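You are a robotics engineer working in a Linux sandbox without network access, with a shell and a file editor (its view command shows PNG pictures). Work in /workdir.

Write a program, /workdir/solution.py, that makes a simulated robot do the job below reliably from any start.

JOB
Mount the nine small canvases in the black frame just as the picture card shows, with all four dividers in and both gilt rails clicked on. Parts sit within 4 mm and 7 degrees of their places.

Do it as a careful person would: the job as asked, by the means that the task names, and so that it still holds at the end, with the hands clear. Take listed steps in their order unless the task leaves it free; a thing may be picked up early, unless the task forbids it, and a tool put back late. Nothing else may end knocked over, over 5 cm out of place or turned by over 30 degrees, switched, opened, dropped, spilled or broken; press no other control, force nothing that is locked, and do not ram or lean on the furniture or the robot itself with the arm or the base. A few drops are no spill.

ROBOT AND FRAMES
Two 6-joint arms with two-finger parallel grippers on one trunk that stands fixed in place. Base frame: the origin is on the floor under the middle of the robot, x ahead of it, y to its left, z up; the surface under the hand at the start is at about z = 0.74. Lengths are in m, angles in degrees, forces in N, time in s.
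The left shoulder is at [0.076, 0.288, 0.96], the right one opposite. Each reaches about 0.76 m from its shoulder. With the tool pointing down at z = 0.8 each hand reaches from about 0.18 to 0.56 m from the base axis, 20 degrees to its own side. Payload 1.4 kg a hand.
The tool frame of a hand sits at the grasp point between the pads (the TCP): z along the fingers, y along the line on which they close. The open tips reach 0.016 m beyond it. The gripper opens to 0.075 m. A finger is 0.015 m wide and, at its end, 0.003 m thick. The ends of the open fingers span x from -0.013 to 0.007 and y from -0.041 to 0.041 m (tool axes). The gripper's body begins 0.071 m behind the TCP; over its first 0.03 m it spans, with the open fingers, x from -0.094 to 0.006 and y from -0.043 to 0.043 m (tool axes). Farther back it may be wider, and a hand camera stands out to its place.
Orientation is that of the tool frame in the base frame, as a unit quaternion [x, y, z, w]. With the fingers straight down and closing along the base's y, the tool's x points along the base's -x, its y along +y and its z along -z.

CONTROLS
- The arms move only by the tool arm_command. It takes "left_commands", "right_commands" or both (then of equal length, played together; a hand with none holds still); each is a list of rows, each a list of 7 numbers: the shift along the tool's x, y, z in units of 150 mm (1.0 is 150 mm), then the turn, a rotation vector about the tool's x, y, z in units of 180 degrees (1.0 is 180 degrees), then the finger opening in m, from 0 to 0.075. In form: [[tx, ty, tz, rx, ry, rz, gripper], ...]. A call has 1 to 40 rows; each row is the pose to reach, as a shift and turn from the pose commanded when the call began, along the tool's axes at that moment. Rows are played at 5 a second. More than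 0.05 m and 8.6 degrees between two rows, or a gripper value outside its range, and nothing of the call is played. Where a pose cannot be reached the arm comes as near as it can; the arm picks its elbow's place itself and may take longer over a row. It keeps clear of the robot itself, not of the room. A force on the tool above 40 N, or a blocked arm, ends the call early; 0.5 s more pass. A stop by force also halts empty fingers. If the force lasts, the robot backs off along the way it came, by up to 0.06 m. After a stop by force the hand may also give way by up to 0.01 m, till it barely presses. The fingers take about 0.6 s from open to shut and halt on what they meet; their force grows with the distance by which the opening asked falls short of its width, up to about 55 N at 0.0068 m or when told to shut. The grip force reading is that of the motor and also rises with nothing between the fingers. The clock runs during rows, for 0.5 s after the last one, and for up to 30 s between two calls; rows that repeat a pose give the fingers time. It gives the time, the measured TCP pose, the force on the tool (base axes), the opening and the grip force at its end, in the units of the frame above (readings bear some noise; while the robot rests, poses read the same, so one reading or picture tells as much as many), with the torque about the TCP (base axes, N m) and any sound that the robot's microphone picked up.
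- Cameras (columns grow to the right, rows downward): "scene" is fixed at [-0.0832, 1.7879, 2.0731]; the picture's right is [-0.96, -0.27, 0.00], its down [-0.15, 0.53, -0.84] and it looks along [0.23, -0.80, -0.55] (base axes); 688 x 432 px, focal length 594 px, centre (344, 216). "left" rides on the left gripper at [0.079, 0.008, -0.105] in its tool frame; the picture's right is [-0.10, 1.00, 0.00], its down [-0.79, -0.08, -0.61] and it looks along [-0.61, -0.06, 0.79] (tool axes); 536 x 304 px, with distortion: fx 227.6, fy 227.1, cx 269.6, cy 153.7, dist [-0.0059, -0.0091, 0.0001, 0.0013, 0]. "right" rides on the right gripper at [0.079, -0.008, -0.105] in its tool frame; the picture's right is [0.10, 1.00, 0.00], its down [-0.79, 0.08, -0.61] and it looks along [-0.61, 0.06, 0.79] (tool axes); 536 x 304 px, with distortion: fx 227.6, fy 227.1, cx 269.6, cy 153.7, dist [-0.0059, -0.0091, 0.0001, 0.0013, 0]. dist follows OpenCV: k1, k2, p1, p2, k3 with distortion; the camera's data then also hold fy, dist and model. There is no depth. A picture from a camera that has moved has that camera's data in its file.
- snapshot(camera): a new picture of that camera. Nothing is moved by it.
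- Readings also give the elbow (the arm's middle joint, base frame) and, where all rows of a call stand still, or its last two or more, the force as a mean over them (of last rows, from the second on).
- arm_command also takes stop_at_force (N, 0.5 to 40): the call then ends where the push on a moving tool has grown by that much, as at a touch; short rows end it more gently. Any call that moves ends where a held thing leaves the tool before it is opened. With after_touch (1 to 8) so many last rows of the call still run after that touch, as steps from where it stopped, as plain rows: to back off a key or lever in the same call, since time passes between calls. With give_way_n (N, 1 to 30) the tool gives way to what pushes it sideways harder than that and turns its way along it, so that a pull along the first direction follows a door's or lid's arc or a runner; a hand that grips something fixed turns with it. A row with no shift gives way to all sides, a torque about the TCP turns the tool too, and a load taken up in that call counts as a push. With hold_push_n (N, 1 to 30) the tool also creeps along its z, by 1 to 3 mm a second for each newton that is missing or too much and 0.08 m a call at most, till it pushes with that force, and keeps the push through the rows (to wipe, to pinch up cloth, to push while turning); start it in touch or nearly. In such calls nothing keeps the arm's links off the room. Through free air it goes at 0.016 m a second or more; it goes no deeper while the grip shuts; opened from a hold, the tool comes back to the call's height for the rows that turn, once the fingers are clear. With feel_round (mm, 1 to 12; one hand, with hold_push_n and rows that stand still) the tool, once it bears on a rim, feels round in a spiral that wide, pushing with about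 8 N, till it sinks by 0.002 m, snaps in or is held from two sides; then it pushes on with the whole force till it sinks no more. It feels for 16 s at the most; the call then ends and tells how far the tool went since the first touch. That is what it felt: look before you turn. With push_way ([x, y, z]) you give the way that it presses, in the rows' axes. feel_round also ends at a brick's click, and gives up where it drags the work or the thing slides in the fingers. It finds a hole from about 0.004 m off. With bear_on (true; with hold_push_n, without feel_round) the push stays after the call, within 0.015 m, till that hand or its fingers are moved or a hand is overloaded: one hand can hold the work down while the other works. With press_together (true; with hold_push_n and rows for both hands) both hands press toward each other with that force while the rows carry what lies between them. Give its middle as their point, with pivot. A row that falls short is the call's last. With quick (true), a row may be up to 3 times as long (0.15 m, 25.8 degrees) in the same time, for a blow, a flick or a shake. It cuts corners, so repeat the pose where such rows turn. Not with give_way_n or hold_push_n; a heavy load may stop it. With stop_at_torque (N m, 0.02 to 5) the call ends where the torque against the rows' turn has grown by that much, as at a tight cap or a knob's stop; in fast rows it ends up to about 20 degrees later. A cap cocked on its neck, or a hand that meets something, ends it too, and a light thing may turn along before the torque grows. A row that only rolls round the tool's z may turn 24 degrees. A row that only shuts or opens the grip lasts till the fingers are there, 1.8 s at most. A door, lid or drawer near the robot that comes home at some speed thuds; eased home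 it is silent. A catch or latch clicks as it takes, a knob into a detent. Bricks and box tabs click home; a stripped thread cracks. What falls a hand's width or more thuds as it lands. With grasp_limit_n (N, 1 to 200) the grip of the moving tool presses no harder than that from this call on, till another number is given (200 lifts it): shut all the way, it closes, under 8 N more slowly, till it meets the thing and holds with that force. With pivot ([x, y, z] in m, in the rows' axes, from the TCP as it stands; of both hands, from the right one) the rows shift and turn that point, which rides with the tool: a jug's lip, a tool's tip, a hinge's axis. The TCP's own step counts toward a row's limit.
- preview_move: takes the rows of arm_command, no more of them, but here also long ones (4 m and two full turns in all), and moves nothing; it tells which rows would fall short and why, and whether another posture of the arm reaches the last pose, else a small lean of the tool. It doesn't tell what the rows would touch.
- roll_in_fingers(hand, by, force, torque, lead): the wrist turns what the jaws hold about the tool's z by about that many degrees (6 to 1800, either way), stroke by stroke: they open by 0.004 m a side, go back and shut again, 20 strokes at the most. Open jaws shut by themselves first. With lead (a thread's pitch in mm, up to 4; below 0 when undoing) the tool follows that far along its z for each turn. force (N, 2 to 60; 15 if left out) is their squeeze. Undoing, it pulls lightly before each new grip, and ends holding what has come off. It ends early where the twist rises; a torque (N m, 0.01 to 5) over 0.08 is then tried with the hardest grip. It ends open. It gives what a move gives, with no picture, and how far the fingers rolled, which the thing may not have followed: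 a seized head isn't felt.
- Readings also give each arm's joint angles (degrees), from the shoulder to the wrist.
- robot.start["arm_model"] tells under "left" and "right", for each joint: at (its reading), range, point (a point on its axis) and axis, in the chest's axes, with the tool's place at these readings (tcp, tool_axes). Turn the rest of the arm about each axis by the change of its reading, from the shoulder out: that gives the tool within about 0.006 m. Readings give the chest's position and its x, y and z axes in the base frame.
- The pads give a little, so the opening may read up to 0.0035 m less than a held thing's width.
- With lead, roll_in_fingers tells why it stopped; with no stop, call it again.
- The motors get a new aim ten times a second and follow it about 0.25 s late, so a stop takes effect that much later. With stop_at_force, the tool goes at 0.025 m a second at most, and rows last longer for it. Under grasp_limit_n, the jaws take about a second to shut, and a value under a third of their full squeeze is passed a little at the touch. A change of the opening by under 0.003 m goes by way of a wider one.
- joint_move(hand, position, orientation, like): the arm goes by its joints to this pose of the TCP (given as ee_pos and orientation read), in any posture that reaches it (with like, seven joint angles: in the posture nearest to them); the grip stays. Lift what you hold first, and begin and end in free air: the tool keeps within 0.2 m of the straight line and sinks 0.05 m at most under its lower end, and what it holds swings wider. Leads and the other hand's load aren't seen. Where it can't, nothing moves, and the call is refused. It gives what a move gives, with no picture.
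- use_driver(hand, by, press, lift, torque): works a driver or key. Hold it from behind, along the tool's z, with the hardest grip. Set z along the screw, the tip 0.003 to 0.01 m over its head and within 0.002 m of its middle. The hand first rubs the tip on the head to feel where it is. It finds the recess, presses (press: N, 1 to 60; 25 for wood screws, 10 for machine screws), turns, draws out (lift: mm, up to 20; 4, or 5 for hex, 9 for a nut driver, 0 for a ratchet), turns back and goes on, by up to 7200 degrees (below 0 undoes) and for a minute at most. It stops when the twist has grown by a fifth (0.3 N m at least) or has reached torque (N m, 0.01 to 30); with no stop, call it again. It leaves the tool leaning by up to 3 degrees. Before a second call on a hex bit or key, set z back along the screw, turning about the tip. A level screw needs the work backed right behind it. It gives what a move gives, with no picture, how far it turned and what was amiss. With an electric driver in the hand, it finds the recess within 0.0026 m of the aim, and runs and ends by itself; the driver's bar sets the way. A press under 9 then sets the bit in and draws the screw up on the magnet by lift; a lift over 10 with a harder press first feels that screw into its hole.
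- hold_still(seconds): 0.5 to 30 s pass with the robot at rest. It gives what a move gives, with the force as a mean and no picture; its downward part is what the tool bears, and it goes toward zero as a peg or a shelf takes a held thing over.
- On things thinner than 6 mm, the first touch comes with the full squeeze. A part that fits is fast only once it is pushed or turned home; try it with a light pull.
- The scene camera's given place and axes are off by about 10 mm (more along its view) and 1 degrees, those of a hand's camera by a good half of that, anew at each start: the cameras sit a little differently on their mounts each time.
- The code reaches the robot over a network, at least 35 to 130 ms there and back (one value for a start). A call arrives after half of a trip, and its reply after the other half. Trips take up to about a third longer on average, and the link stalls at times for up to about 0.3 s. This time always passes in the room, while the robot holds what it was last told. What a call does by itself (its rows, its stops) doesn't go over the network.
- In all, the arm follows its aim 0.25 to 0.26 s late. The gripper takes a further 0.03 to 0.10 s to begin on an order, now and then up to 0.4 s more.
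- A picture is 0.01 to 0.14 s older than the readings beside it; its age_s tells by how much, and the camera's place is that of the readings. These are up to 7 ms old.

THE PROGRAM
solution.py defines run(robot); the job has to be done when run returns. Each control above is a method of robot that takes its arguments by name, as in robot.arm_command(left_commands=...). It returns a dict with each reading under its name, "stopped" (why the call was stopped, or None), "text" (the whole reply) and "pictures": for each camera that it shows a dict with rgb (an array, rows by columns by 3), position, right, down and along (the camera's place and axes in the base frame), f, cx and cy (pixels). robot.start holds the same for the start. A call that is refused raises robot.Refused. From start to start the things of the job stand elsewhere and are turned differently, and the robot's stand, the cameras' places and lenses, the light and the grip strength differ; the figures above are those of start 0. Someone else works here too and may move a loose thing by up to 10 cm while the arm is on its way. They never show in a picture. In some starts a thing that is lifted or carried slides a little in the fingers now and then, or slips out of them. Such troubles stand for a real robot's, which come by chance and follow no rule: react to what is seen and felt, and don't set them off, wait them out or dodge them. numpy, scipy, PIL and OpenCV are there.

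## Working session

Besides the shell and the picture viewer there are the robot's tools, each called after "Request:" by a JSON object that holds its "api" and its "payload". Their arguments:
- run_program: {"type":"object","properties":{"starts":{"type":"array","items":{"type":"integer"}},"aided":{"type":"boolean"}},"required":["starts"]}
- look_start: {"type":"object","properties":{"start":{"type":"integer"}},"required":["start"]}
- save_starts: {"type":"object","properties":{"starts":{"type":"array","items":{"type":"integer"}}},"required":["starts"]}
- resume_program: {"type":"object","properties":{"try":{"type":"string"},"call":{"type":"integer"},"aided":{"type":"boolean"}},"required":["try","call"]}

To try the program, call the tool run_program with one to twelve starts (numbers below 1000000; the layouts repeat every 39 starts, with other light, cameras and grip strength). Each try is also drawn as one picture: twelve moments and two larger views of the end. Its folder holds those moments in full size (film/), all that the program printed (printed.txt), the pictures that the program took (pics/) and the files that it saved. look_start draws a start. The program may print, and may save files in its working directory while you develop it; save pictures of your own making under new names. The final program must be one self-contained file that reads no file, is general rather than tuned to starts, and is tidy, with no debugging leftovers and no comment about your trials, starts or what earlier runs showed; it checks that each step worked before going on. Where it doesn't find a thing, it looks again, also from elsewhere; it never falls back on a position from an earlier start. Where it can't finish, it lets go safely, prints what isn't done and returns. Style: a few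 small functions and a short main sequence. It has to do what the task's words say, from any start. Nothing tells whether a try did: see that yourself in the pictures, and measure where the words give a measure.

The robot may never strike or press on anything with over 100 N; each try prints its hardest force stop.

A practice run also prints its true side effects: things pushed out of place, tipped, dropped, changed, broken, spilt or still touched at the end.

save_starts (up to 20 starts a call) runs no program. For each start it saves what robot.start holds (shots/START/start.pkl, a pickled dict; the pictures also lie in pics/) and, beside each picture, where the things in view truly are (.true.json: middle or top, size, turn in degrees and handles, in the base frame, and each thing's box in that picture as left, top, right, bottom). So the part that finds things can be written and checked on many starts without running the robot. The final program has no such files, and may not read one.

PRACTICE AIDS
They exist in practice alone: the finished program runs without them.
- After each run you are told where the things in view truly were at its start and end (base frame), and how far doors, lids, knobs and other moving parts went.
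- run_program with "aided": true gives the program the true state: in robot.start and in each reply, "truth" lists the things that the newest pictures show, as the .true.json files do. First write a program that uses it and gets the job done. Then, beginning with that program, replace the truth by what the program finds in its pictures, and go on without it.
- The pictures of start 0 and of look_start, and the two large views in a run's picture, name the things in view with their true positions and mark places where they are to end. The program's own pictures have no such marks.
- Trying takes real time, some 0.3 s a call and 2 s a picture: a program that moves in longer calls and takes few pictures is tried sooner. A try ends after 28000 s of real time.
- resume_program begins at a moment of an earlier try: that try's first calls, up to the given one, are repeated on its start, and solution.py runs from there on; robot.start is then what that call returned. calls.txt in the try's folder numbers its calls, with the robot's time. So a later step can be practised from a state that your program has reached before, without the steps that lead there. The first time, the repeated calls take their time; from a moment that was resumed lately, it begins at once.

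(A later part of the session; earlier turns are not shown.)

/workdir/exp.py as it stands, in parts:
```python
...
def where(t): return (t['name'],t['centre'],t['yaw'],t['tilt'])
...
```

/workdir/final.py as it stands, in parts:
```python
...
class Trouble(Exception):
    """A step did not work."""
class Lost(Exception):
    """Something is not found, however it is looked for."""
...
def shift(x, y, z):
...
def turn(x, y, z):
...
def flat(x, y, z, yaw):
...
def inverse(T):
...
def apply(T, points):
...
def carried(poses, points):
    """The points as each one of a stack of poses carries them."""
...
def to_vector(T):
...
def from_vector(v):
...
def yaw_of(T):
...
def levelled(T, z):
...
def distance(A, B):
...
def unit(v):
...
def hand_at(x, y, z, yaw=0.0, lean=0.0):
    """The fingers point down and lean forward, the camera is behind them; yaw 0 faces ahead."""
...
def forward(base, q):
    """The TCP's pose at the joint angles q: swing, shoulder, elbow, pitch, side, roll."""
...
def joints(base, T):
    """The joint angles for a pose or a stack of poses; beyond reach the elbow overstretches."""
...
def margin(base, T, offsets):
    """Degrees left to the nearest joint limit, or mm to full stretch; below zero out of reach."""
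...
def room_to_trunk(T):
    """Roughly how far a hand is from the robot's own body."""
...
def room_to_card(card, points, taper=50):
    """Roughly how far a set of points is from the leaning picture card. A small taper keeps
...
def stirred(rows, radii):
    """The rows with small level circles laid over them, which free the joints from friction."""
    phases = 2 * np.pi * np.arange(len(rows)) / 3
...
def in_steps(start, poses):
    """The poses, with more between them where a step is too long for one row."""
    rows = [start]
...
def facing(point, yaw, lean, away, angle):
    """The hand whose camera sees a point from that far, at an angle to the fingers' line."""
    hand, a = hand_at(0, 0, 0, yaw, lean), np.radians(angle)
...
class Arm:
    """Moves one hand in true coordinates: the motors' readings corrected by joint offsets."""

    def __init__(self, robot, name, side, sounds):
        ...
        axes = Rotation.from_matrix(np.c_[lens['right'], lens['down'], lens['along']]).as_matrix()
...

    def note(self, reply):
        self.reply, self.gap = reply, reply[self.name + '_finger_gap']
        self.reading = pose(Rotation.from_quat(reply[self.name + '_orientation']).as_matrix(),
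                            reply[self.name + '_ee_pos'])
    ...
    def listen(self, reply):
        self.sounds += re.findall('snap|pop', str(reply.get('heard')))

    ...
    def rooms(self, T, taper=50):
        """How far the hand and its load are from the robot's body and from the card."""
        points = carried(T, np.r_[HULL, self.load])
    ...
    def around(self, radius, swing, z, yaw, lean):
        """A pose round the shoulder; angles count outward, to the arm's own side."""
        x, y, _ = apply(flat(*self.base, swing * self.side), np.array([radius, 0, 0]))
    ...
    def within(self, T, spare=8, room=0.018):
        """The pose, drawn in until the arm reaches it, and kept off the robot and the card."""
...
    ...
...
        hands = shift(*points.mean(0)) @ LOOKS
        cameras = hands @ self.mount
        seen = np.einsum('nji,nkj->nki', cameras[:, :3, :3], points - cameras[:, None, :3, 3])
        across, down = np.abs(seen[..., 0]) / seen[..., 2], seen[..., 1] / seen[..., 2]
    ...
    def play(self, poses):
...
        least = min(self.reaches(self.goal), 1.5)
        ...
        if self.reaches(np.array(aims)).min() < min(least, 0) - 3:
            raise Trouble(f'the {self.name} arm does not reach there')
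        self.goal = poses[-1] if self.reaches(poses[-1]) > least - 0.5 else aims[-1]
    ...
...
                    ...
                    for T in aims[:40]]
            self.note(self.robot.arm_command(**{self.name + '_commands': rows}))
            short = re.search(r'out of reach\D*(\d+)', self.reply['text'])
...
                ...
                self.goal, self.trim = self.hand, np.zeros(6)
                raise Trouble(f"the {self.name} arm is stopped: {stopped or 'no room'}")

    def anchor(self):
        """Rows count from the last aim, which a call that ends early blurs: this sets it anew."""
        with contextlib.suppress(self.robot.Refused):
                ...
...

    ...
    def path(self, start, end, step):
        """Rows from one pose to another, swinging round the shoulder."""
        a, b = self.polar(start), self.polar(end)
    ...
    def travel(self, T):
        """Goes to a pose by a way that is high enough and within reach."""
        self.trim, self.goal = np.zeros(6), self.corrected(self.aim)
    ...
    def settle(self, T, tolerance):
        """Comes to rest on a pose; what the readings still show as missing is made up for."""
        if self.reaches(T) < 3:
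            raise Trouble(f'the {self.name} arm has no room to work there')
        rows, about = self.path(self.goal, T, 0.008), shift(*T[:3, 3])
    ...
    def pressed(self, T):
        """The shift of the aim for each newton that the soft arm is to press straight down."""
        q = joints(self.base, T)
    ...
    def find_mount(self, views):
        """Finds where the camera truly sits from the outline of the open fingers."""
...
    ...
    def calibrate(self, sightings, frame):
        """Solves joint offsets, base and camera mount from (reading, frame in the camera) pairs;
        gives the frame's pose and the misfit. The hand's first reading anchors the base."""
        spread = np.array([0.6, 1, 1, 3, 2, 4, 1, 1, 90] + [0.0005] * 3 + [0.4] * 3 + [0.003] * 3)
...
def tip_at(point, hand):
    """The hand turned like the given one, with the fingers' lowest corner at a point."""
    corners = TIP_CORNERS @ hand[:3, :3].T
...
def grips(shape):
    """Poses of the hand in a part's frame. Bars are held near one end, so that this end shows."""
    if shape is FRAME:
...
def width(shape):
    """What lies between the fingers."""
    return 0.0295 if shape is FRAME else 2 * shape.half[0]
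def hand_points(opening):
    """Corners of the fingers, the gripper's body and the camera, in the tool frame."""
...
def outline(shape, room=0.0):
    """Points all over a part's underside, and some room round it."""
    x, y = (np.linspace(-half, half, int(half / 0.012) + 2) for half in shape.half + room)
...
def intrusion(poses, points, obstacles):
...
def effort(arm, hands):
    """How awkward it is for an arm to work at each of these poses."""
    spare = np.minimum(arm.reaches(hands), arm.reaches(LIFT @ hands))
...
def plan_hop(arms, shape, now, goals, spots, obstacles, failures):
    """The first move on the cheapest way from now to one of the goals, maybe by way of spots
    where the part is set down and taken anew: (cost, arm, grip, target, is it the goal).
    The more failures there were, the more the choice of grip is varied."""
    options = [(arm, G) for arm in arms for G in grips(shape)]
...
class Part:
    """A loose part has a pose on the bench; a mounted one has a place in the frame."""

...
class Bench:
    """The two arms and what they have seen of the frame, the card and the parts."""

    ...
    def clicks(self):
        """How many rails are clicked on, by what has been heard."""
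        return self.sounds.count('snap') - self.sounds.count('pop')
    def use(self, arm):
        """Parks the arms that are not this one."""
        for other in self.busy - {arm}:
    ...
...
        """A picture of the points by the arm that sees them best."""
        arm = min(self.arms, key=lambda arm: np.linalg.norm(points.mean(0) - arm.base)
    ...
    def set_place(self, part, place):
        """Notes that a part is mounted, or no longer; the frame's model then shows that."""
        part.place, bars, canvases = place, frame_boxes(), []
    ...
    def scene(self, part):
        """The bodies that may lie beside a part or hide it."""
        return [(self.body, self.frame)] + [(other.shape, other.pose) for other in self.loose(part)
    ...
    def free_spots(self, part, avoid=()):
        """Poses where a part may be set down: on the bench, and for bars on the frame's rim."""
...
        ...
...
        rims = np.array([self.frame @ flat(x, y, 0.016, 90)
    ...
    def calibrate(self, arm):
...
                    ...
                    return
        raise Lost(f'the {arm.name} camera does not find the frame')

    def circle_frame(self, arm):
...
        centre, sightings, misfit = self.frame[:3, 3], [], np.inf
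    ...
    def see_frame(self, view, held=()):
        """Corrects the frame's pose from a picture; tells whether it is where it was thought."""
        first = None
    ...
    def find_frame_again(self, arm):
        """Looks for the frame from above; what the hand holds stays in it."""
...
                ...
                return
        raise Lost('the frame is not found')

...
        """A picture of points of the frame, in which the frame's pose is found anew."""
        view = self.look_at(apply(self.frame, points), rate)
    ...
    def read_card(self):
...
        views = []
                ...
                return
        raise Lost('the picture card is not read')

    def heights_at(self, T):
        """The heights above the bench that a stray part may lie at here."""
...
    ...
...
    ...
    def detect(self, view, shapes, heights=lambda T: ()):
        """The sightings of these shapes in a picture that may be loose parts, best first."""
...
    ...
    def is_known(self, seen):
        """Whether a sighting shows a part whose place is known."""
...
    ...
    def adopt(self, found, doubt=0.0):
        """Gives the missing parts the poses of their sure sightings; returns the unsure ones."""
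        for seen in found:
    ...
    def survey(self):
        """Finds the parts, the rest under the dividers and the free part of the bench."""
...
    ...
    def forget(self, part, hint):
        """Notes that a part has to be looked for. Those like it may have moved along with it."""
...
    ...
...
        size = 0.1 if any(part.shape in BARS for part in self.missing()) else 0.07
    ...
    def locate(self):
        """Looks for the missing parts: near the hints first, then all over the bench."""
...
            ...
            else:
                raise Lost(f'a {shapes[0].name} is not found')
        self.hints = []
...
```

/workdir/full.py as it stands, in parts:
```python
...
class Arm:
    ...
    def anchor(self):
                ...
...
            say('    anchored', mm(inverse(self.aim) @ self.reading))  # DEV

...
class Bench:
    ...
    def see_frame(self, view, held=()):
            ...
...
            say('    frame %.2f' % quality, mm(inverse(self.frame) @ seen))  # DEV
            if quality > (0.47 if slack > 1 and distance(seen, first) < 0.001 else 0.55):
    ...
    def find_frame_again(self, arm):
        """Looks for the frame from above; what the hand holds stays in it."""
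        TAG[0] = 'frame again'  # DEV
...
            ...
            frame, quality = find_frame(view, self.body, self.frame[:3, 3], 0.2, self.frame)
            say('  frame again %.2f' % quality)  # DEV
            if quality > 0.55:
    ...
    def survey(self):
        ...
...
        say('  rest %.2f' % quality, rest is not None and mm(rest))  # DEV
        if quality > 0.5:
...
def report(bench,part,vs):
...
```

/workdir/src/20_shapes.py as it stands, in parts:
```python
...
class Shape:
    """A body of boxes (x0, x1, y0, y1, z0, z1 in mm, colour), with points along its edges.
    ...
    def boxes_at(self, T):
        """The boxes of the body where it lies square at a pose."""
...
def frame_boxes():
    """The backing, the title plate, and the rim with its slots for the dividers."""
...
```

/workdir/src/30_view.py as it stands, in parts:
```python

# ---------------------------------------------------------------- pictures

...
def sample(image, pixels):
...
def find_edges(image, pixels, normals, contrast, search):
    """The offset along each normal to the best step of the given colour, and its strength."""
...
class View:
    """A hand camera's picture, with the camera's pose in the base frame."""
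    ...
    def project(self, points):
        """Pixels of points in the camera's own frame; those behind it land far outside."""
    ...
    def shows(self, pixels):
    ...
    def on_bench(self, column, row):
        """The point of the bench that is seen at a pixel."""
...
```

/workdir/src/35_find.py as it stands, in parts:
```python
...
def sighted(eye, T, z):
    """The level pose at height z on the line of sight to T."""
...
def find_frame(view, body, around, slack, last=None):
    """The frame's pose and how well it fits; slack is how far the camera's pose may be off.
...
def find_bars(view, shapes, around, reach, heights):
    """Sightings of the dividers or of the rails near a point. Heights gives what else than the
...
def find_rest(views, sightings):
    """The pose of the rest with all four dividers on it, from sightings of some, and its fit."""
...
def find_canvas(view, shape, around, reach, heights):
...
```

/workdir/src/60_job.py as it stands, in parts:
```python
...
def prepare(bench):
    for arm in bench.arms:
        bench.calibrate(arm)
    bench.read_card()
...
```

```bash
cd /workdir && cat > src/40_arm.py <<'E'


# ---------------------------------------------------------------- one arm

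OPEN, TIP = 0.075, 0.016
STIFFNESS = np.array([80, 80, 80, 40, 10, 10])
ROW_UNITS = np.repeat([0.15, 180], 3)
MOST_TRIM = np.repeat([0.007, 2.5], 3)
HULL = np.array([(x, side * y, z) for side in (1, -1) for x, y, z in (
    (0, 0.03, 0.016), (-0.045, 0.045, -0.03), (-0.094, 0.05, -0.068), (0.006, 0.05, -0.06),
    (0.111, 0.015, -0.105), (-0.075, 0.03, -0.2), (-0.015, 0.03, -0.2))])


def stirred(rows, radii):
    """The rows with small level circles laid over them, which free the joints from friction."""
    phases = 2 * np.pi * np.arange(len(rows)) / 3
    return [shift(*(T[:3, 3] + (radius * np.cos(phase), radius * np.sin(phase), 0)))
            @ turn(0, 0, 150 * radius * np.cos(0.75 * phase)) @ pose(T[:3, :3])
            for T, radius, phase in zip(rows, radii, phases)]


def in_steps(start, poses):
    """The poses, with more between them where a step is too long for one row."""
    rows = [start]
    for T in poses:
        step = to_vector(inverse(rows[-1]) @ T)
        count = int(max(np.linalg.norm(step[:3]) / 0.048, np.linalg.norm(step[3:]) / 8.2)) + 1
        rows += [rows[-1] @ from_vector(step * (k + 1) / count) for k in range(count)]
    return rows[1:]


def facing(point, yaw, lean, away, angle):
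    """The hand whose camera sees a point from that far, at an angle to the fingers' line."""
    hand, a = hand_at(0, 0, 0, yaw, lean), np.radians(angle)
    seen = np.array([0.079 - away * np.sin(a), 0, -0.105 + away * np.cos(a)])
    return shift(*(point - apply(hand, seen))) @ hand


LOOKS = np.array([facing(np.zeros(3), *choice) for choice in itertools.product(
    range(0, 360, 15), (-10, 0, 12, 24, 36), (0.19, 0.23, 0.27, 0.32, 0.38, 0.45),
    (7, 14, 21, 28))])


def finger_edges(gap):
    """Points along the outlines of both fingers, in the tool frame, and the outlines' ways."""
    sides = [(FINGER_OUTLINE[k], FINGER_OUTLINE[k + 1] - FINGER_OUTLINE[k], (j + 0.5) / count)
             for k, count in enumerate((14, 3, 2, 14, 12, 6)) for j in range(count)]
    points = np.array([corner + share * way for corner, way, share in sides]) + [0, gap / 2, 0]
    along = unit(np.array([way for _, way, _ in sides]))
    return np.r_[points, points * [1, -1, 1]], np.r_[along, along * [-1, 1, -1]]


class Arm:
    """Moves one hand in true coordinates: the motors' readings corrected by joint offsets."""

    def __init__(self, robot, name, side, sounds):
        self.robot, self.name, self.side, self.sounds = robot, name, side, sounds
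        self.base = self.read_base = np.array([0.06, 0.3 * side, 0.96])
        self.offsets, self.opening, self.trim = np.zeros(6), OPEN, np.zeros(6)
        self.card, self.glare = flat(2, 0, BENCH, -90), KDTree([(9, 9)])
        self.load = np.zeros((0, 3))
        self.note(robot.start)
        self.first = self.aim = self.reading
        self.goal = self.hand
        lens = robot.start['pictures'][name]
        axes = Rotation.from_matrix(np.c_[lens['right'], lens['down'], lens['along']]).as_matrix()
        self.mount = self.rough_mount = inverse(self.reading) @ pose(axes, lens['position'])

    def note(self, reply):
        self.reply, self.gap = reply, reply[self.name + '_finger_gap']
        self.reading = pose(Rotation.from_quat(reply[self.name + '_orientation']).as_matrix(),
                            reply[self.name + '_ee_pos'])
        self.listen(reply)

    def listen(self, reply):
        self.sounds += re.findall('snap|pop', str(reply.get('heard')))

    def corrected(self, T):
        return forward(self.base, joints(self.read_base, T) + self.offsets)

    def as_read(self, T):
        return forward(self.read_base, joints(self.base, T) - self.offsets)

    @property
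    def hand(self):
        return self.corrected(self.reading)

    def reaches(self, T):
        return margin(self.base, T, self.offsets)

    def rooms(self, T, taper=50):
        """How far the hand and its load are from the robot's body and from the card."""
        points = carried(T, np.r_[HULL, self.load])
        body = np.minimum(room_to_trunk(T), points[..., len(HULL):, 0].min(-1, initial=1) - 0.18)
        return np.array([body, room_to_card(self.card, points, taper) - 0.005])

    def around(self, radius, swing, z, yaw, lean):
        """A pose round the shoulder; angles count outward, to the arm's own side."""
        x, y, _ = apply(flat(*self.base, swing * self.side), np.array([radius, 0, 0]))
        return hand_at(x, y, z, yaw * self.side, lean)

    def within(self, T, spare=8, room=0.018):
        """The pose, drawn in until the arm reaches it, and kept off the robot and the card."""
        off_body, off_card = np.array([0.003, 0, 0]), [0, 0, 0.002] - 0.003 * self.card[:3, 1]
        for _ in range(80):
            at_body, at_card = self.rooms(T, 2.5) < (room, 0.01)
            if at_body or at_card:
                T = shift(*at_body * off_body + at_card * off_card) @ T
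            elif self.reaches(T) < spare:
                out = (T[:3, 3] - self.base) * [1, 1, 0]
                inward = unit(out) * 0.005 * np.sign(0.3 - np.linalg.norm(out))
                T = shift(*inward[:2], -0.002 * (T[2, 3] > 0.9)) @ T
            else:
                break
        return T

    def vantage(self, points, rate):
        """A pose from which the points show clear of the fingers; rate weighs the eye's place."""
        hands = shift(*points.mean(0)) @ LOOKS
        cameras = hands @ self.mount
        seen = np.einsum('nji,nkj->nki', cameras[:, :3, :3], points - cameras[:, None, :3, 3])
        across, down = np.abs(seen[..., 0]) / seen[..., 2], seen[..., 1] / seen[..., 2]
        hidden = (across > 1.05) | (down < -0.6) | (down > np.clip(across - 0.2, -0.15, 0.3))
        eyes = cameras[:, :3, 3] - points.mean(0)
        toward_eye = (cameras[:, None, 0, 3] - points[:, 0]) / eyes[:, 2:]
        hidden |= points[:, 0] + 0.12 * toward_eye < 0.16
        cost = (8 * hidden.mean(1) + 10 * np.linalg.norm(eyes, axis=1) + rate(eyes)
                + 6 * np.maximum(0.7 - unit(eyes)[:, 2], 0)
                + np.abs(joints(self.base, hands)[:, 5] - joints(self.base, self.goal)[5]) / 300)
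        spare = self.reaches(hands)
        free = ((spare > 8) & (self.rooms(hands, 2.5).min(0) > 0.018)
                & (hands[:, 2, 3] > BENCH + 0.07))
        return self.within(hands[np.argmin(cost + 100 * ~free - np.minimum(spare, 0))])

    def look(self):
        reply = self.robot.snapshot(camera=self.name)
        self.listen(reply)
        return View(reply['pictures'][self.name], self.hand, self.mount, self.gap)

    def play(self, poses):
        """Plays true poses, one a row, with the trim added and drawn in to what is reached."""
        least = min(self.reaches(self.goal), 1.5)
        aims = [shift(*self.trim[:3] + T[:3, 3]) @ turn(*self.trim[3:]) @ pose(T[:3, :3])
                for T in poses]
        aims = [T if self.reaches(T) > least - 0.5 else self.within(T, least, -1) for T in aims]
        if self.reaches(np.array(aims)).min() < min(least, 0) - 3:
            raise Trouble(f'the {self.name} arm does not reach there')
        self.goal = poses[-1] if self.reaches(poses[-1]) > least - 0.5 else aims[-1]
        self.send([self.as_read(T) for T in aims])

    def send(self, aims):
        """Sends poses as the motors read them. A row that falls short ends its call."""
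        shortfalls = 0
        while aims:
            aims = in_steps(self.aim, aims)
            rows = [[*(to_vector(inverse(self.aim) @ T) / ROW_UNITS), self.opening]
                    for T in aims[:40]]
            self.note(self.robot.arm_command(**{self.name + '_commands': rows}))
            short = re.search(r'out of reach\D*(\d+)', self.reply['text'])
            done, stopped = int(short[1]) if short else len(rows), self.reply['stopped']
            self.aim, aims, shortfalls = aims[done - 1], aims[done:], shortfalls + bool(short)
            if short or stopped:
                self.aim = self.reading
                self.anchor()
            if shortfalls > 8 or stopped:
                self.goal, self.trim = self.hand, np.zeros(6)
                raise Trouble(f"the {self.name} arm is stopped: {stopped or 'no room'}")

    def anchor(self):
        """Rows count from the last aim, which a call that ends early blurs: this sets it anew."""
        say('    anchor', self.name, mm(inverse(self.aim) @ self.reading))  # DEV
        with contextlib.suppress(self.robot.Refused):
            self.note(self.robot.joint_move(
                hand=self.name, position=self.aim[:3, 3].tolist(),
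                orientation=Rotation.from_matrix(self.aim[:3, :3]).as_quat().tolist(),
                like=list(self.reply[self.name + '_joint angles'])))
            say('    anchored', mm(inverse(self.aim) @ self.reading))  # DEV

    def polar(self, T):
        x, y, z = T[:3, 3] - self.base
        swing = np.degrees(np.arctan2(y, x))
        upright = turn(0, 0, -swing) @ T @ turn(0, 180, 0)
        return np.r_[np.hypot(x, y), swing, z,
                     Rotation.from_matrix(upright[:3, :3]).as_euler('ZYX', degrees=True)]

    def path(self, start, end, step):
        """Rows from one pose to another, swinging round the shoulder."""
        a, b = self.polar(start), self.polar(end)
        change = b - a
        length = np.linalg.norm([change[0], np.radians(change[1]) * max(a[0], b[0]), change[2]])
        angle = np.linalg.norm(change[3:] + [change[1], 0, 0]) + abs(change[1]) / 4
        return [flat(*self.base, swing) @ flat(r, 0, z, yaw) @ turn(0, lean, 0) @ turn(side, 0, 0)
                @ turn(0, 180, 0) for r, swing, z, yaw, lean, side
                in np.linspace(a, b, int(max(length / step, angle / 7)) + 2)[1:]]

    def move(self, T, step=0.012):
        self.play(self.path(self.goal, T, step) + [T])

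    def travel(self, T):
        """Goes to a pose by a way that is high enough and within reach."""
        self.trim, self.goal = np.zeros(6), self.corrected(self.aim)
        rows, ends = [self.goal], np.array([self.goal, T])
        way = rows + self.path(self.goal, T, 0.025)
        spare, room = min(8, *self.reaches(ends)) - 0.01, self.rooms(ends)[0].min() - 1e-4
        for k, row in enumerate(way):
            ramp = 0.01 * min(k, len(way) - 1 - k)
            row = shift(0, 0, np.clip(BENCH + 0.095 - row[2, 3], 0, ramp)) @ row
            rows += self.path(rows[-1], self.within(row, spare, min(room + ramp, 0.025)), 0.035)
        self.play(rows[2:] + self.path(rows[-1], T, 0.015))
        if np.linalg.norm((self.aim - self.reading)[:3, 3]) > 0.007:
            self.anchor()

    def settle(self, T, tolerance):
        """Comes to rest on a pose; what the readings still show as missing is made up for."""
        if self.reaches(T) < 3:
            raise Trouble(f'the {self.name} arm has no room to work there')
        rows, about = self.path(self.goal, T, 0.008), shift(*T[:3, 3])
        for radius, count in ((0.007, 15), (0.006, 12), (0.006, 12), (0.006, 12)):
            self.play(rows + stirred([T] * count, np.linspace(radius, 0, count)) + [T])
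            miss = to_vector(inverse(about) @ self.hand @ inverse(T) @ about)
            say('      settle', mm(from_vector(miss)))  # DEV
            if max(np.hypot(*miss[:2]), abs(miss[5]) / 600) < tolerance and abs(miss[2]) < 0.0015:
                break
            rows, self.trim = [], np.clip(self.trim - 0.7 * miss, -MOST_TRIM, MOST_TRIM)

    def pressed(self, T):
        """The shift of the aim for each newton that the soft arm is to press straight down."""
        q = joints(self.base, T)
        jacobian = np.array([forward(self.base, q + np.degrees(e))[:3, 3] - T[:3, 3]
                             for e in 1e-4 * np.eye(6)]).T / 1e-4
        return -(jacobian / STIFFNESS) @ jacobian[2]

    def fingers(self, opening):
        self.opening = float(np.clip(opening, 0, OPEN))
        self.play([self.goal] * 4)

    def find_mount(self, views):
        """Finds where the camera truly sits from the outline of the open fingers."""
        points, along = finger_edges(self.gap)

        def pixels(offset):
            return views[0].project(apply(inverse(self.mount), points - offset))

        image = np.mean([view.sharp for view in views], 0)
        normals = unit(pixels(-1e-4 * along) - pixels(0))[:, ::-1] * [1, -1]
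        brightness = np.log(cv2.GaussianBlur(image.mean(2), (0, 0), 1.1) + 10)
        grid = np.array(list(itertools.product(np.arange(-0.018, 0.019, 0.0015), repeat=3)))
        tried = pixels(grid[:, None])
        steps = sample(brightness, tried + 2 * normals) - sample(brightness, tried - 2 * normals)
        offset = grid[np.clip(steps, -0.6, 0.6).mean(1).argmax()]
        for search in (4, 2, 2):
            off, strength = find_edges(image, pixels(offset), normals, np.ones_like(points), search)
            found, trust = pixels(offset) + off[:, None] * normals, np.minimum(strength / 40, 1)
            offset = least_squares(lambda o: trust * np.sum((found - pixels(o)) * normals, 1),
                                   offset, loss='cauchy', f_scale=0.5, x_scale=0.001).x
        self.mount = self.rough_mount = shift(*offset) @ self.mount

    def calibrate(self, sightings, frame):
        """Solves joint offsets, base and camera mount from (reading, frame in the camera) pairs;
        gives the frame's pose and the misfit. The hand's first reading anchors the base."""
        spread = np.array([0.6, 1, 1, 3, 2, 4, 1, 1, 90] + [0.0005] * 3 + [0.4] * 3 + [0.003] * 3)
        angles = [joints(self.read_base, reading) for reading, _ in sightings]
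        first, tip = joints(self.read_base, self.first), shift(0, 0, TIP)

        def errors(scaled):
            x = scaled * spread
            self.offsets, moved = x[:6], frame @ flat(x[6], x[7], 0, x[8])
            self.base = self.first[:3, 3] - forward(np.zeros(3), first + x[:6])[:3, 3] + x[15:]
            self.mount = tip @ from_vector(x[9:15]) @ inverse(tip) @ self.rough_mount
            misses = [to_vector(inverse(forward(self.base, q + x[:6])) @ moved
                                @ inverse(self.mount @ seen))
                      for q, (_, seen) in zip(angles, sightings)]
            return np.r_[np.ravel(misses / np.repeat([0.001, 0.25], 3)), scaled]

        best = least_squares(errors, np.zeros(len(spread)), loss='soft_l1').x
        misfit, x = np.sqrt(np.mean(errors(best)[:-len(spread)] ** 2)), best * spread
        self.goal = self.corrected(self.aim)
        return frame @ flat(x[6], x[7], 0, x[8]), misfit
E
cat > src/45_plan.py <<'E'


# ---------------------------------------------------------------- planning grips

LIFT = shift(0, 0, 0.045)
TIP_CORNERS = np.array([(x, y, z) for x, z in ((0.0055, 0.0159), (-0.0073, 0.0124))
                        for y in (-0.002, 0.002)])


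def tip_at(point, hand):
    """The hand turned like the given one, with the fingers' lowest corner at a point."""
    corners = TIP_CORNERS @ hand[:3, :3].T
    return pose(hand[:3, :3], np.subtract(point, [*corners[:, :2].mean(0), corners[:, 2].min()]))


def grips(shape):
    """Poses of the hand in a part's frame. Bars are held near one end, so that this end shows."""
    if shape is FRAME:
        choices = [(side, (along, rim, 0.009), lean) for side, rim, along, lean in
                   itertools.product((0, 90, 180, 270), (-0.107, 0.107), (-0.06, 0), (0, 16, 32))]
    elif shape in BARS:
        point = (-{SHORT: 0.058, LONG: 0.056, RAIL: 0.045}[shape], 0, shape.height - 0.008)
        choices = [(side, point, lean) for side in (90, 270) for lean in range(0, 33, 8)]
    else:
        choices = [(side, (-0.0003 * lean, 0, shape.height - 0.008), lean)
                   for side in (0, 90, 180, 270) for lean in (-26, -13, 0, 10, 20, 30, 40)]
    return [turn(0, 0, side) @ tip_at(point, hand_at(0, 0, 0, 0, lean))
            for side, point, lean in choices]


def width(shape):
    """What lies between the fingers."""
    return 0.0295 if shape is FRAME else 2 * shape.half[0]


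def hand_points(opening):
    """Corners of the fingers, the gripper's body and the camera, in the tool frame."""
    sections = ((0.014, -0.008, 0.003), (0.004, -0.015, 0.005), (-0.012, -0.029, 0.008),
                (-0.03, -0.045, 0.015))
    fingers = [(x, opening / 2 + y, z) for z, front, thick in sections
               for x, y in ((0.006, thick), (front, thick), (front, 0))]
    body = [(x, y, z) for x, z in ((-0.094, -0.071), (0.096, -0.092), (0.111, -0.112))
            for y in (0.012, 0.04)]
    points = np.array(fingers + body)
    return np.r_[points, points * [1, -1, 1]]


def outline(shape, room=0.0):
    """Points all over a part's underside, and some room round it."""
    x, y = (np.linspace(-half, half, int(half / 0.012) + 2) for half in shape.half + room)
    return np.array([(a, b, 0.004) for a in x for b in y])


def block(shape, T):
    """The obstacle that a body is: its pose, half size and height."""
    return T, shape.half, shape.height


def intrusion(poses, points, obstacles):
    """How deep the points, carried by a pose or by each of a stack, reach into the obstacles."""
    world, depth = carried(poses, points), np.full(poses.shape[:-2], -1.0)
    for T, half, height in obstacles:
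        local = apply(inverse(T), world)
        inside = np.minimum((half - np.abs(local[..., :2])).min(-1), height - local[..., 2])
        depth = np.maximum(depth, inside.max(-1))
    return depth


def effort(arm, hands):
    """How awkward it is for an arm to work at each of these poses."""
    spare = np.minimum(arm.reaches(hands), arm.reaches(LIFT @ hands))
    room = np.minimum(arm.rooms(hands), arm.rooms(LIFT @ hands)).min(0)
    lean = np.degrees(np.arccos(np.clip(-hands[..., 2, 2], -1, 1)))
    sunlit = arm.glare.query(hands[..., :2, 3])[0] < 0.05
    cost = ((np.maximum(24 - spare, 0) / 10) ** 2 + (lean / 24) ** 2
            + np.maximum(0.03 - room, 0) / 0.006 + 2.5 * sunlit)
    return np.where((spare > 6) & (room > 0), cost, np.inf)


def plan_hop(arms, shape, now, goals, spots, obstacles, failures):
    """The first move on the cheapest way from now to one of the goals, maybe by way of spots
    where the part is set down and taken anew: (cost, arm, grip, target, is it the goal).
    The more failures there were, the more the choice of grip is varied."""
    options = [(arm, G) for arm in arms for G in grips(shape)]
    first, last = np.zeros((2, len(options)))
    ends, between = np.zeros(len(options), int), np.zeros((len(options), len(spots)))
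    for k, (arm, G) in enumerate(options):
        cramped = intrusion(now @ G, hand_points(width(shape) + 0.012), obstacles)
        first[k] = effort(arm, now @ G) + max(cramped + 0.003, 0) / 0.001
        hands = np.array(goals) @ G
        far = np.maximum(np.linalg.norm(hands[:, :2, 3] - arm.base[:2], axis=1) - 0.52, 0)
        at_goals = 2 * effort(arm, hands) + (shape in DIVIDERS) * far / 0.015
        last[k], ends[k] = at_goals.min(), at_goals.argmin()
        between[k] = effort(arm, np.array(spots) @ G) if len(spots) else 0
    ahead = np.full(len(spots), np.inf)
    for _ in range(3):
        onward = np.minimum(last, (between + ahead).min(1, initial=np.inf))
        ahead = 2 + (between + onward[:, None]).min(0)
    total = first[:, None] + np.c_[last, between + ahead]
    whim = max(failures - 1, 0) * np.random.default_rng(failures).random((len(options), 1))
    k, way = np.unravel_index(np.argmin(total + whim), total.shape)
    return total[k, way], *options[k], spots[way - 1] if way else goals[ends[k]], way == 0
E
cat > src/50_bench.py <<'E'


# ---------------------------------------------------------------- what lies where

# Stations of a hand: radius and swing round its shoulder, height, yaw and lean.
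SEARCH = ((0.28, -45, 0.96, -30, 0), (0.42, -35, 0.96, -30, 0), (0.42, -25, 0.96, -10, 15),
          (0.22, -30, 0.96, -60, -8), (0.45, -40, 0.96, -45, 15), (0.4, -30, 0.96, -25, 22),
          (0.34, -40, 0.93, -45, 14), (0.4, -45, 0.96, -70, 10), (0.33, -20, 0.96, 0, 5))
SURVEY = ((0.28, -50, 0.94, -20, -8), (0.42, -30, 0.94, -15, 6), (0.42, -4, 0.94, 0, 6),
          (0.42, 22, 0.94, 10, 6), (0.22, 40, 0.94, 10, -8), (0.2, -10, 0.94, 0, -8))
CLOSER = tuple((radius, swing, 0.88, swing + 30, lean)
               for radius, lean in ((0.5, 12), (0.36, 0), (0.24, -8)) for swing in (-45, -15, 15))
CARD_VIEWS = ((0.33, -25, 1.02, -28, 45), (0.4, -35, 0.98, -20, 45), (0.4, -10, 1.0, -45, 45))
PARKED = (0.26, 55, 0.96, 55, 0)
# Views round the frame: yaw, lean and distance.
CALIBRATION = ((0, 0, 0.3), (-60, 0, 0.25), (-25, 22, 0.3), (0, 28, 0.42), (0, 10, 0.42),
               (0, 22, 0.24), (60, 0, 0.25), (0, 0, 0.21))
WHOLE_FRAME = outline(FRAME)[::7]


class Part:
    """A loose part has a pose on the bench; a mounted one has a place in the frame."""

    def __init__(self, shape):
        self.shape, self.pose, self.place = shape, None, None
        self.just_found, self.askew = False, False
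        self.moves, self.misses, self.failures = 0, 0, 0


class Bench:
    """The two arms and what they have seen of the frame, the card and the parts."""

    def __init__(self, robot):
        self.sounds, self.hold = [], None
        self.left = Arm(robot, 'left', 1, self.sounds)
        self.right = Arm(robot, 'right', -1, self.sounds)
        self.arms, self.busy = (self.left, self.right), {self.left, self.right}
        self.parts = [Part(shape) for shape in (*DIVIDERS, *DIVIDERS, *CANVASES, RAIL, RAIL)]
        self.places = {SHORT: [flat(x, 0, 0.006, 0) for x in (-0.033, 0.033)],
                       LONG: [flat(0, y, 0.006, 90) for y in (-0.033, 0.033)],
                       RAIL: [flat(x, 0, 0.016, 0) for x in (-0.107, 0.107)]}
        self.frame, self.body, self.fixed, self.hints = None, FRAME, [], []
        self.edge, self.span, self.current, self.slides = None, None, None, 0

    @property
    def clicks(self):
        """How many rails are clicked on, by what has been heard."""
        return self.sounds.count('snap') - self.sounds.count('pop')

    def use(self, arm):
        """Parks the arms that are not this one."""
        for other in self.busy - {arm}:
            other.travel(other.around(*PARKED))
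        self.busy = {arm} - {None}
        return arm

    def look_from(self, arm, station):
        with contextlib.suppress(Trouble):
            self.use(arm).travel(arm.within(arm.around(*station)))
        return arm.look()

    def look_at(self, points, rate):
        """A picture of the points by the arm that sees them best."""
        arm = min(self.arms, key=lambda arm: np.linalg.norm(points.mean(0) - arm.base)
                  - 0.15 * (arm in self.busy))
        self.use(arm).opening = 0
        arm.travel(arm.vantage(points, rate))
        return arm.look()

    def set_place(self, part, place):
        """Notes that a part is mounted, or no longer; the frame's model then shows that."""
        part.place, bars, canvases = place, frame_boxes(), []
        for other in self.mounted():
            (bars if other.shape in BARS else canvases).extend(other.shape.boxes_at(other.place))
        self.body = Shape('frame', bars, 0.004, loose=canvases)

    def mounted(self):
        return [part for part in self.parts if part.place is not None]

    def loose(self, but=None):
        return [part for part in self.parts
                if part.place is None and part.pose is not None and part is not but]

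    def missing(self):
        return [part for part in self.parts if part.pose is None]

    def scene(self, part):
        """The bodies that may lie beside a part or hide it."""
        return [(self.body, self.frame)] + [(other.shape, other.pose) for other in self.loose(part)
                                            if distance(other.pose, part.pose) < 0.15]

    def obstacles(self, but=None):
        return (self.fixed + [block(part.shape, part.pose) for part in self.loose(but)]
                + [block(part.shape, self.frame @ part.place) for part in self.mounted()])

    def free_spots(self, part, avoid=()):
        """Poses where a part may be set down: on the bench, and for bars on the frame's rim."""
        points, is_bar = outline(part.shape), part.shape in BARS
        poses = np.array([flat(x, y, BENCH, yaw_of(self.frame) + yaw)
                          for x in np.arange(max(self.edge + 0.04, 0.24), 0.52, 0.028)
                          for y in np.arange(-0.46, 0.44, 0.04)
                          for yaw in (range(0, 180, 15) if is_bar else range(0, 360, 30))])
        obstacles = self.obstacles(part) + [block(FRAME, T) for T in (self.frame, *avoid)]
        x, y, _ = np.moveaxis(carried(poses, points), -1, 0)
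        free = ((intrusion(poses, points, obstacles) < -0.018) & (x.min(1) > self.edge + 0.01)
                & (y.min(1) > self.span[0]) & (y.max(1) < self.span[1]))
        if not free.any():
            raise Lost(f'the bench has no room for a {part.shape.name}')
        rims = np.array([self.frame @ flat(x, y, 0.016, 90)
                         for x in (-0.011, 0.011) for y in (-0.112, 0.112)])
        rim_free = intrusion(rims, points, self.obstacles(part)) < -0.005
        return [*poses[free], *rims[rim_free & (is_bar and not len(avoid))]]

    def calibrate(self, arm):
        """Finds the frame, and from views of it how the arm and its camera truly stand."""
        TAG[0] = 'calibrate'  # DEV
        views = [self.look_from(arm, station) for station in SEARCH[:3]]
        arm.find_mount(views)
        arm.opening = 0
        for view in itertools.chain(views, (self.look_from(arm, station) for station in SEARCH)):
            frame, quality = find_frame(view, FRAME, view.on_bench(268, 110), 1)
            if quality > 0.6:
                self.frame = frame
                if any(self.circle_frame(arm) for _ in range(2)):
                    return
        raise Lost(f'the {arm.name} camera does not find the frame')

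    def circle_frame(self, arm):
        """Calibrates an arm on views of the frame from all round; tells whether they agree."""
        centre, sightings, misfit = self.frame[:3, 3], [], np.inf
        bearing = np.degrees(np.arctan2(*(centre - arm.base)[1::-1]))
        for yaw, lean, away in CALIBRATION:
            with contextlib.suppress(Trouble):
                arm.travel(arm.within(facing(centre, bearing + yaw, lean, away, 28)))
            view = arm.look()
            if sightings:
                spread, searches = [0.015] * 3 + [4] * 3, (16, 10, 6, 4, 3, 2)
                seen, quality = view.fit(FRAME, self.frame, spread, (), searches)
            else:
                seen, quality = find_frame(view, FRAME, centre, 1)
            if quality > (0.5 if sightings else 0.6):
                guess = levelled(self.frame if sightings else seen, BENCH)
                sightings.append((arm.reading, inverse(view.camera) @ seen))
                self.frame, misfit = arm.calibrate(sightings, guess)
        say('calibrate', arm.name, len(sightings), '%.2f' % misfit, arm.offsets, mm(self.frame))  # DEV
        return len(sightings) >= 6 and misfit < 2.5

    def see_frame(self, view, held=()):
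        """Corrects the frame's pose from a picture; tells whether it is where it was thought."""
        first = None
        for slack, searches in ((1, (12, 8, 5, 3, 2)), (3, (24, 20, 14, 10, 6, 4, 2))):
            spread = (0.005 * slack, 0.005 * slack, 0.004, 1, 1, 1.5 * slack)
            seen, quality = view.fit(self.body, self.frame, spread, held, searches)
            say('    frame %.2f' % quality, mm(inverse(self.frame) @ seen))  # DEV
            if quality > (0.47 if slack > 1 and distance(seen, first) < 0.001 else 0.55):
                self.frame = seen
                return True
            first = seen
        return False

    def find_frame_again(self, arm):
        """Looks for the frame from above; what the hand holds stays in it."""
        TAG[0] = 'frame again'  # DEV
        for station in SEARCH:
            view = self.look_from(arm, station)
            frame, quality = find_frame(view, self.body, self.frame[:3, 3], 0.2, self.frame)
            say('  frame again %.2f' % quality)  # DEV
            if quality > 0.55:
                self.frame = frame
                return
        raise Lost('the frame is not found')

    def check_frame(self, points=WHOLE_FRAME, rate=lambda eyes: 0):
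        """A picture of points of the frame, in which the frame's pose is found anew."""
        view = self.look_at(apply(self.frame, points), rate)
        if not self.see_frame(view):
            self.find_frame_again(*self.busy)
            view = self.look_at(apply(self.frame, points), rate)
            self.see_frame(view)
        return view

    def read_card(self):
        """Finds the picture card and notes each canvas's place from it."""
        TAG[0] = 'card'  # DEV
        views = []
        for station in CARD_VIEWS:
            views += [self.look_from(arm, station) for arm in (self.right, self.left)]
            card = find_card(views)
            order = read_card(views, card)
            if order:
                for shape, cell in zip(order, CELLS):
                    self.places[shape] = [flat(*cell, 0.006, 0)]
                self.left.card = self.right.card = card
                self.fixed.append((card @ shift(0.056, 0.018, 0), np.array([0.21, 0.098]), 0.265))
                return
        raise Lost('the picture card is not read')

    def heights_at(self, T):
        """The heights above the bench that a stray part may lie at here."""
        if distance(T, self.frame) < 0.24:
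            return BENCH + np.array([0.006, 0.016, 0.028])
        if any(distance(T, part.pose) < 0.1 for part in self.loose()):
            return BENCH + np.array([0.011, 0.022])
        return ()

    def is_on_bench(self, seen):
        """Whether a sighting lies on the bench, and not in the card's drawing."""
        sight = np.linspace(seen.eye, seen.pose[:3, 3], 40)
        return (0.15 < seen.pose[0, 3] < 0.92 and abs(seen.pose[1, 3]) < 0.7
                and room_to_card(self.left.card, sight) > 0.017)

    def detect(self, view, shapes, heights=lambda T: ()):
        """The sightings of these shapes in a picture that may be loose parts, best first."""
        middle = view.on_bench(268, 90)
        found = [seen for shape in CANVASES if shape in shapes
                 for seen in find_canvas(view, shape, middle, 0.35, heights)]
        for kinds in (DIVIDERS, (RAIL,)):
            if set(shapes) & set(kinds):
                found += find_bars(view, kinds, middle, 0.3, heights)
        return sorted((seen for seen in found if seen.quality > 0.22 and self.is_on_bench(seen)),
                      key=lambda seen: -seen.quality)

    def is_known(self, seen):
        """Whether a sighting shows a part whose place is known."""
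        is_bar = seen.shape in BARS
        for part in self.parts:
            if part.pose is not None and (part.shape in BARS) == is_bar:
                T = part.pose if part.place is None else self.frame @ part.place
                spots = np.array([seen.pose, sighted(seen.eye, seen.pose, T[2, 3])])[:, :3, 3]
                over = np.abs(apply(inverse(T), spots))[:, :2] < part.shape.half + (0.007, 0.015)
                alike = abs(T[:3, 0] @ seen.pose[:3, 0]) > 0.9 if is_bar else seen.quality < 0.68
                if alike and over.all(1).any():
                    return True
        return False

    def adopt(self, found, doubt=0.0):
        """Gives the missing parts the poses of their sure sightings; returns the unsure ones."""
        for seen in found:
            part = next((part for part in self.missing() if part.shape is seen.shape), None)
            sure = seen.quality > (0.55 if seen.shape in BARS else 0.68) - doubt
            if part and sure and not self.is_known(seen):
                beside = [(self.frame, FRAME.half, 1)]
                beside += [(other.pose, other.shape.half, 1) for other in self.loose()]
                height = seen.pose[2, 3] - BENCH
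                on_rest = part.shape in DIVIDERS and abs(height - REST_HEIGHT) < 0.005
                part.askew = (intrusion(seen.pose, outline(part.shape), beside) > 0
                              or (height > 0.005 and not on_rest))
                part.pose, part.just_found = seen.pose, doubt > 0
                if on_rest and not part.askew:
                    self.add_rest(part)
                say('  found', part.shape.name, mm(part.pose), '%.2f' % seen.quality, 'askew' * bool(part.askew))  # DEV
        wanted = [part.shape for part in self.missing()]
        return [seen.pose for seen in found if seen.shape in wanted and not self.is_known(seen)]

    def add_rest(self, divider):
        self.fixed.append((levelled(divider.pose, BENCH), np.array([0.024, 0.075]), REST_HEIGHT))

    def survey(self):
        """Finds the parts, the rest under the dividers and the free part of the bench."""
        TAG[0] = 'survey'  # DEV
        left, right = ([self.look_from(arm, station) for station in SURVEY] for arm in self.arms)
        found = [seen for views, shapes in ((left, BARS), (right, CANVASES))
                 for view in views for seen in self.detect(view, shapes)]
        found.sort(key=lambda seen: -seen.quality)
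        rest, quality = find_rest(left, found)
        say('  rest %.2f' % quality, rest is not None and mm(rest))  # DEV
        if quality > 0.5:
            for part, (_, place) in zip(self.parts, ON_REST):
                part.pose = rest @ place
                self.add_rest(part)
        self.hints = self.adopt(found)[:6]
        self.locate()
        for part in self.parts: report(self, part, left + right)  # DEV
        self.edge = find_bench_edge(left + right)
        self.left.glare = self.right.glare = find_glare(left + right)
        ys = np.concatenate([apply(part.pose, outline(part.shape))[:, 1] for part in self.loose()])
        self.span = max(ys.min(), -0.5), min(ys.max() + 0.02, 0.5)
        for part in self.loose():
            if part.shape in DIVIDERS and part.pose[2, 3] < BENCH + 0.007:
                self.add_rest(part)

    def forget(self, part, hint):
        """Notes that a part has to be looked for. Those like it may have moved along with it."""
        kinds = DIVIDERS if part.shape in DIVIDERS else (part.shape,)
        alike = [other for other in self.loose(part) if other.shape in kinds]
        self.hints += [hint] + [other.pose for other in alike]
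        for other in (part, *alike):
            other.pose = None

    def look_closely(self, T, ways):
        """A close picture of what lies round a pose, not from the ways of earlier ones."""
        size = 0.1 if any(part.shape in BARS for part in self.missing()) else 0.07
        square = np.array([(x, y, 0) for x in (-1, 1) for y in (-1, 1)])
        points = np.r_[size * square, 0.03 * square, 0.01 * square] + (*T[:2, 3], BENCH + 0.01)
        return self.look_at(points, lambda eyes: sum(3 * (unit(eyes) @ way > 0.94) for way in ways))

    def locate(self):
        """Looks for the missing parts: near the hints first, then all over the bench."""
        TAG[0] = 'locate'  # DEV
        arms, looks = self.arms[::-1], []
        if any(part.shape in BARS for part in self.missing()):
            arms = self.arms
            self.check_frame()
        stations = [(arm, station) for tour in (SURVEY, CLOSER) for arm in arms for station in tour]
        while self.missing():
            shapes = [part.shape for part in self.missing()]
            if self.hints:
                T = self.hints.pop(0)
                earlier = [way for spot, way in looks if distance(spot, T) < 0.05]
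                if len(earlier) < 2:
                    view = self.look_closely(T, earlier)
                    looks.append((T, unit(view.camera[:3, 3] - T[:3, 3])))
                    self.hints += self.adopt(self.detect(view, shapes, self.heights_at), 0.14)[:1]
            elif stations:
                view = self.look_from(*stations.pop(0))
                self.hints = self.adopt(self.detect(view, shapes, self.heights_at))[:2]
            else:
                raise Lost(f'a {shapes[0].name} is not found')
        self.hints = []
E
```

```text
(no output)
```

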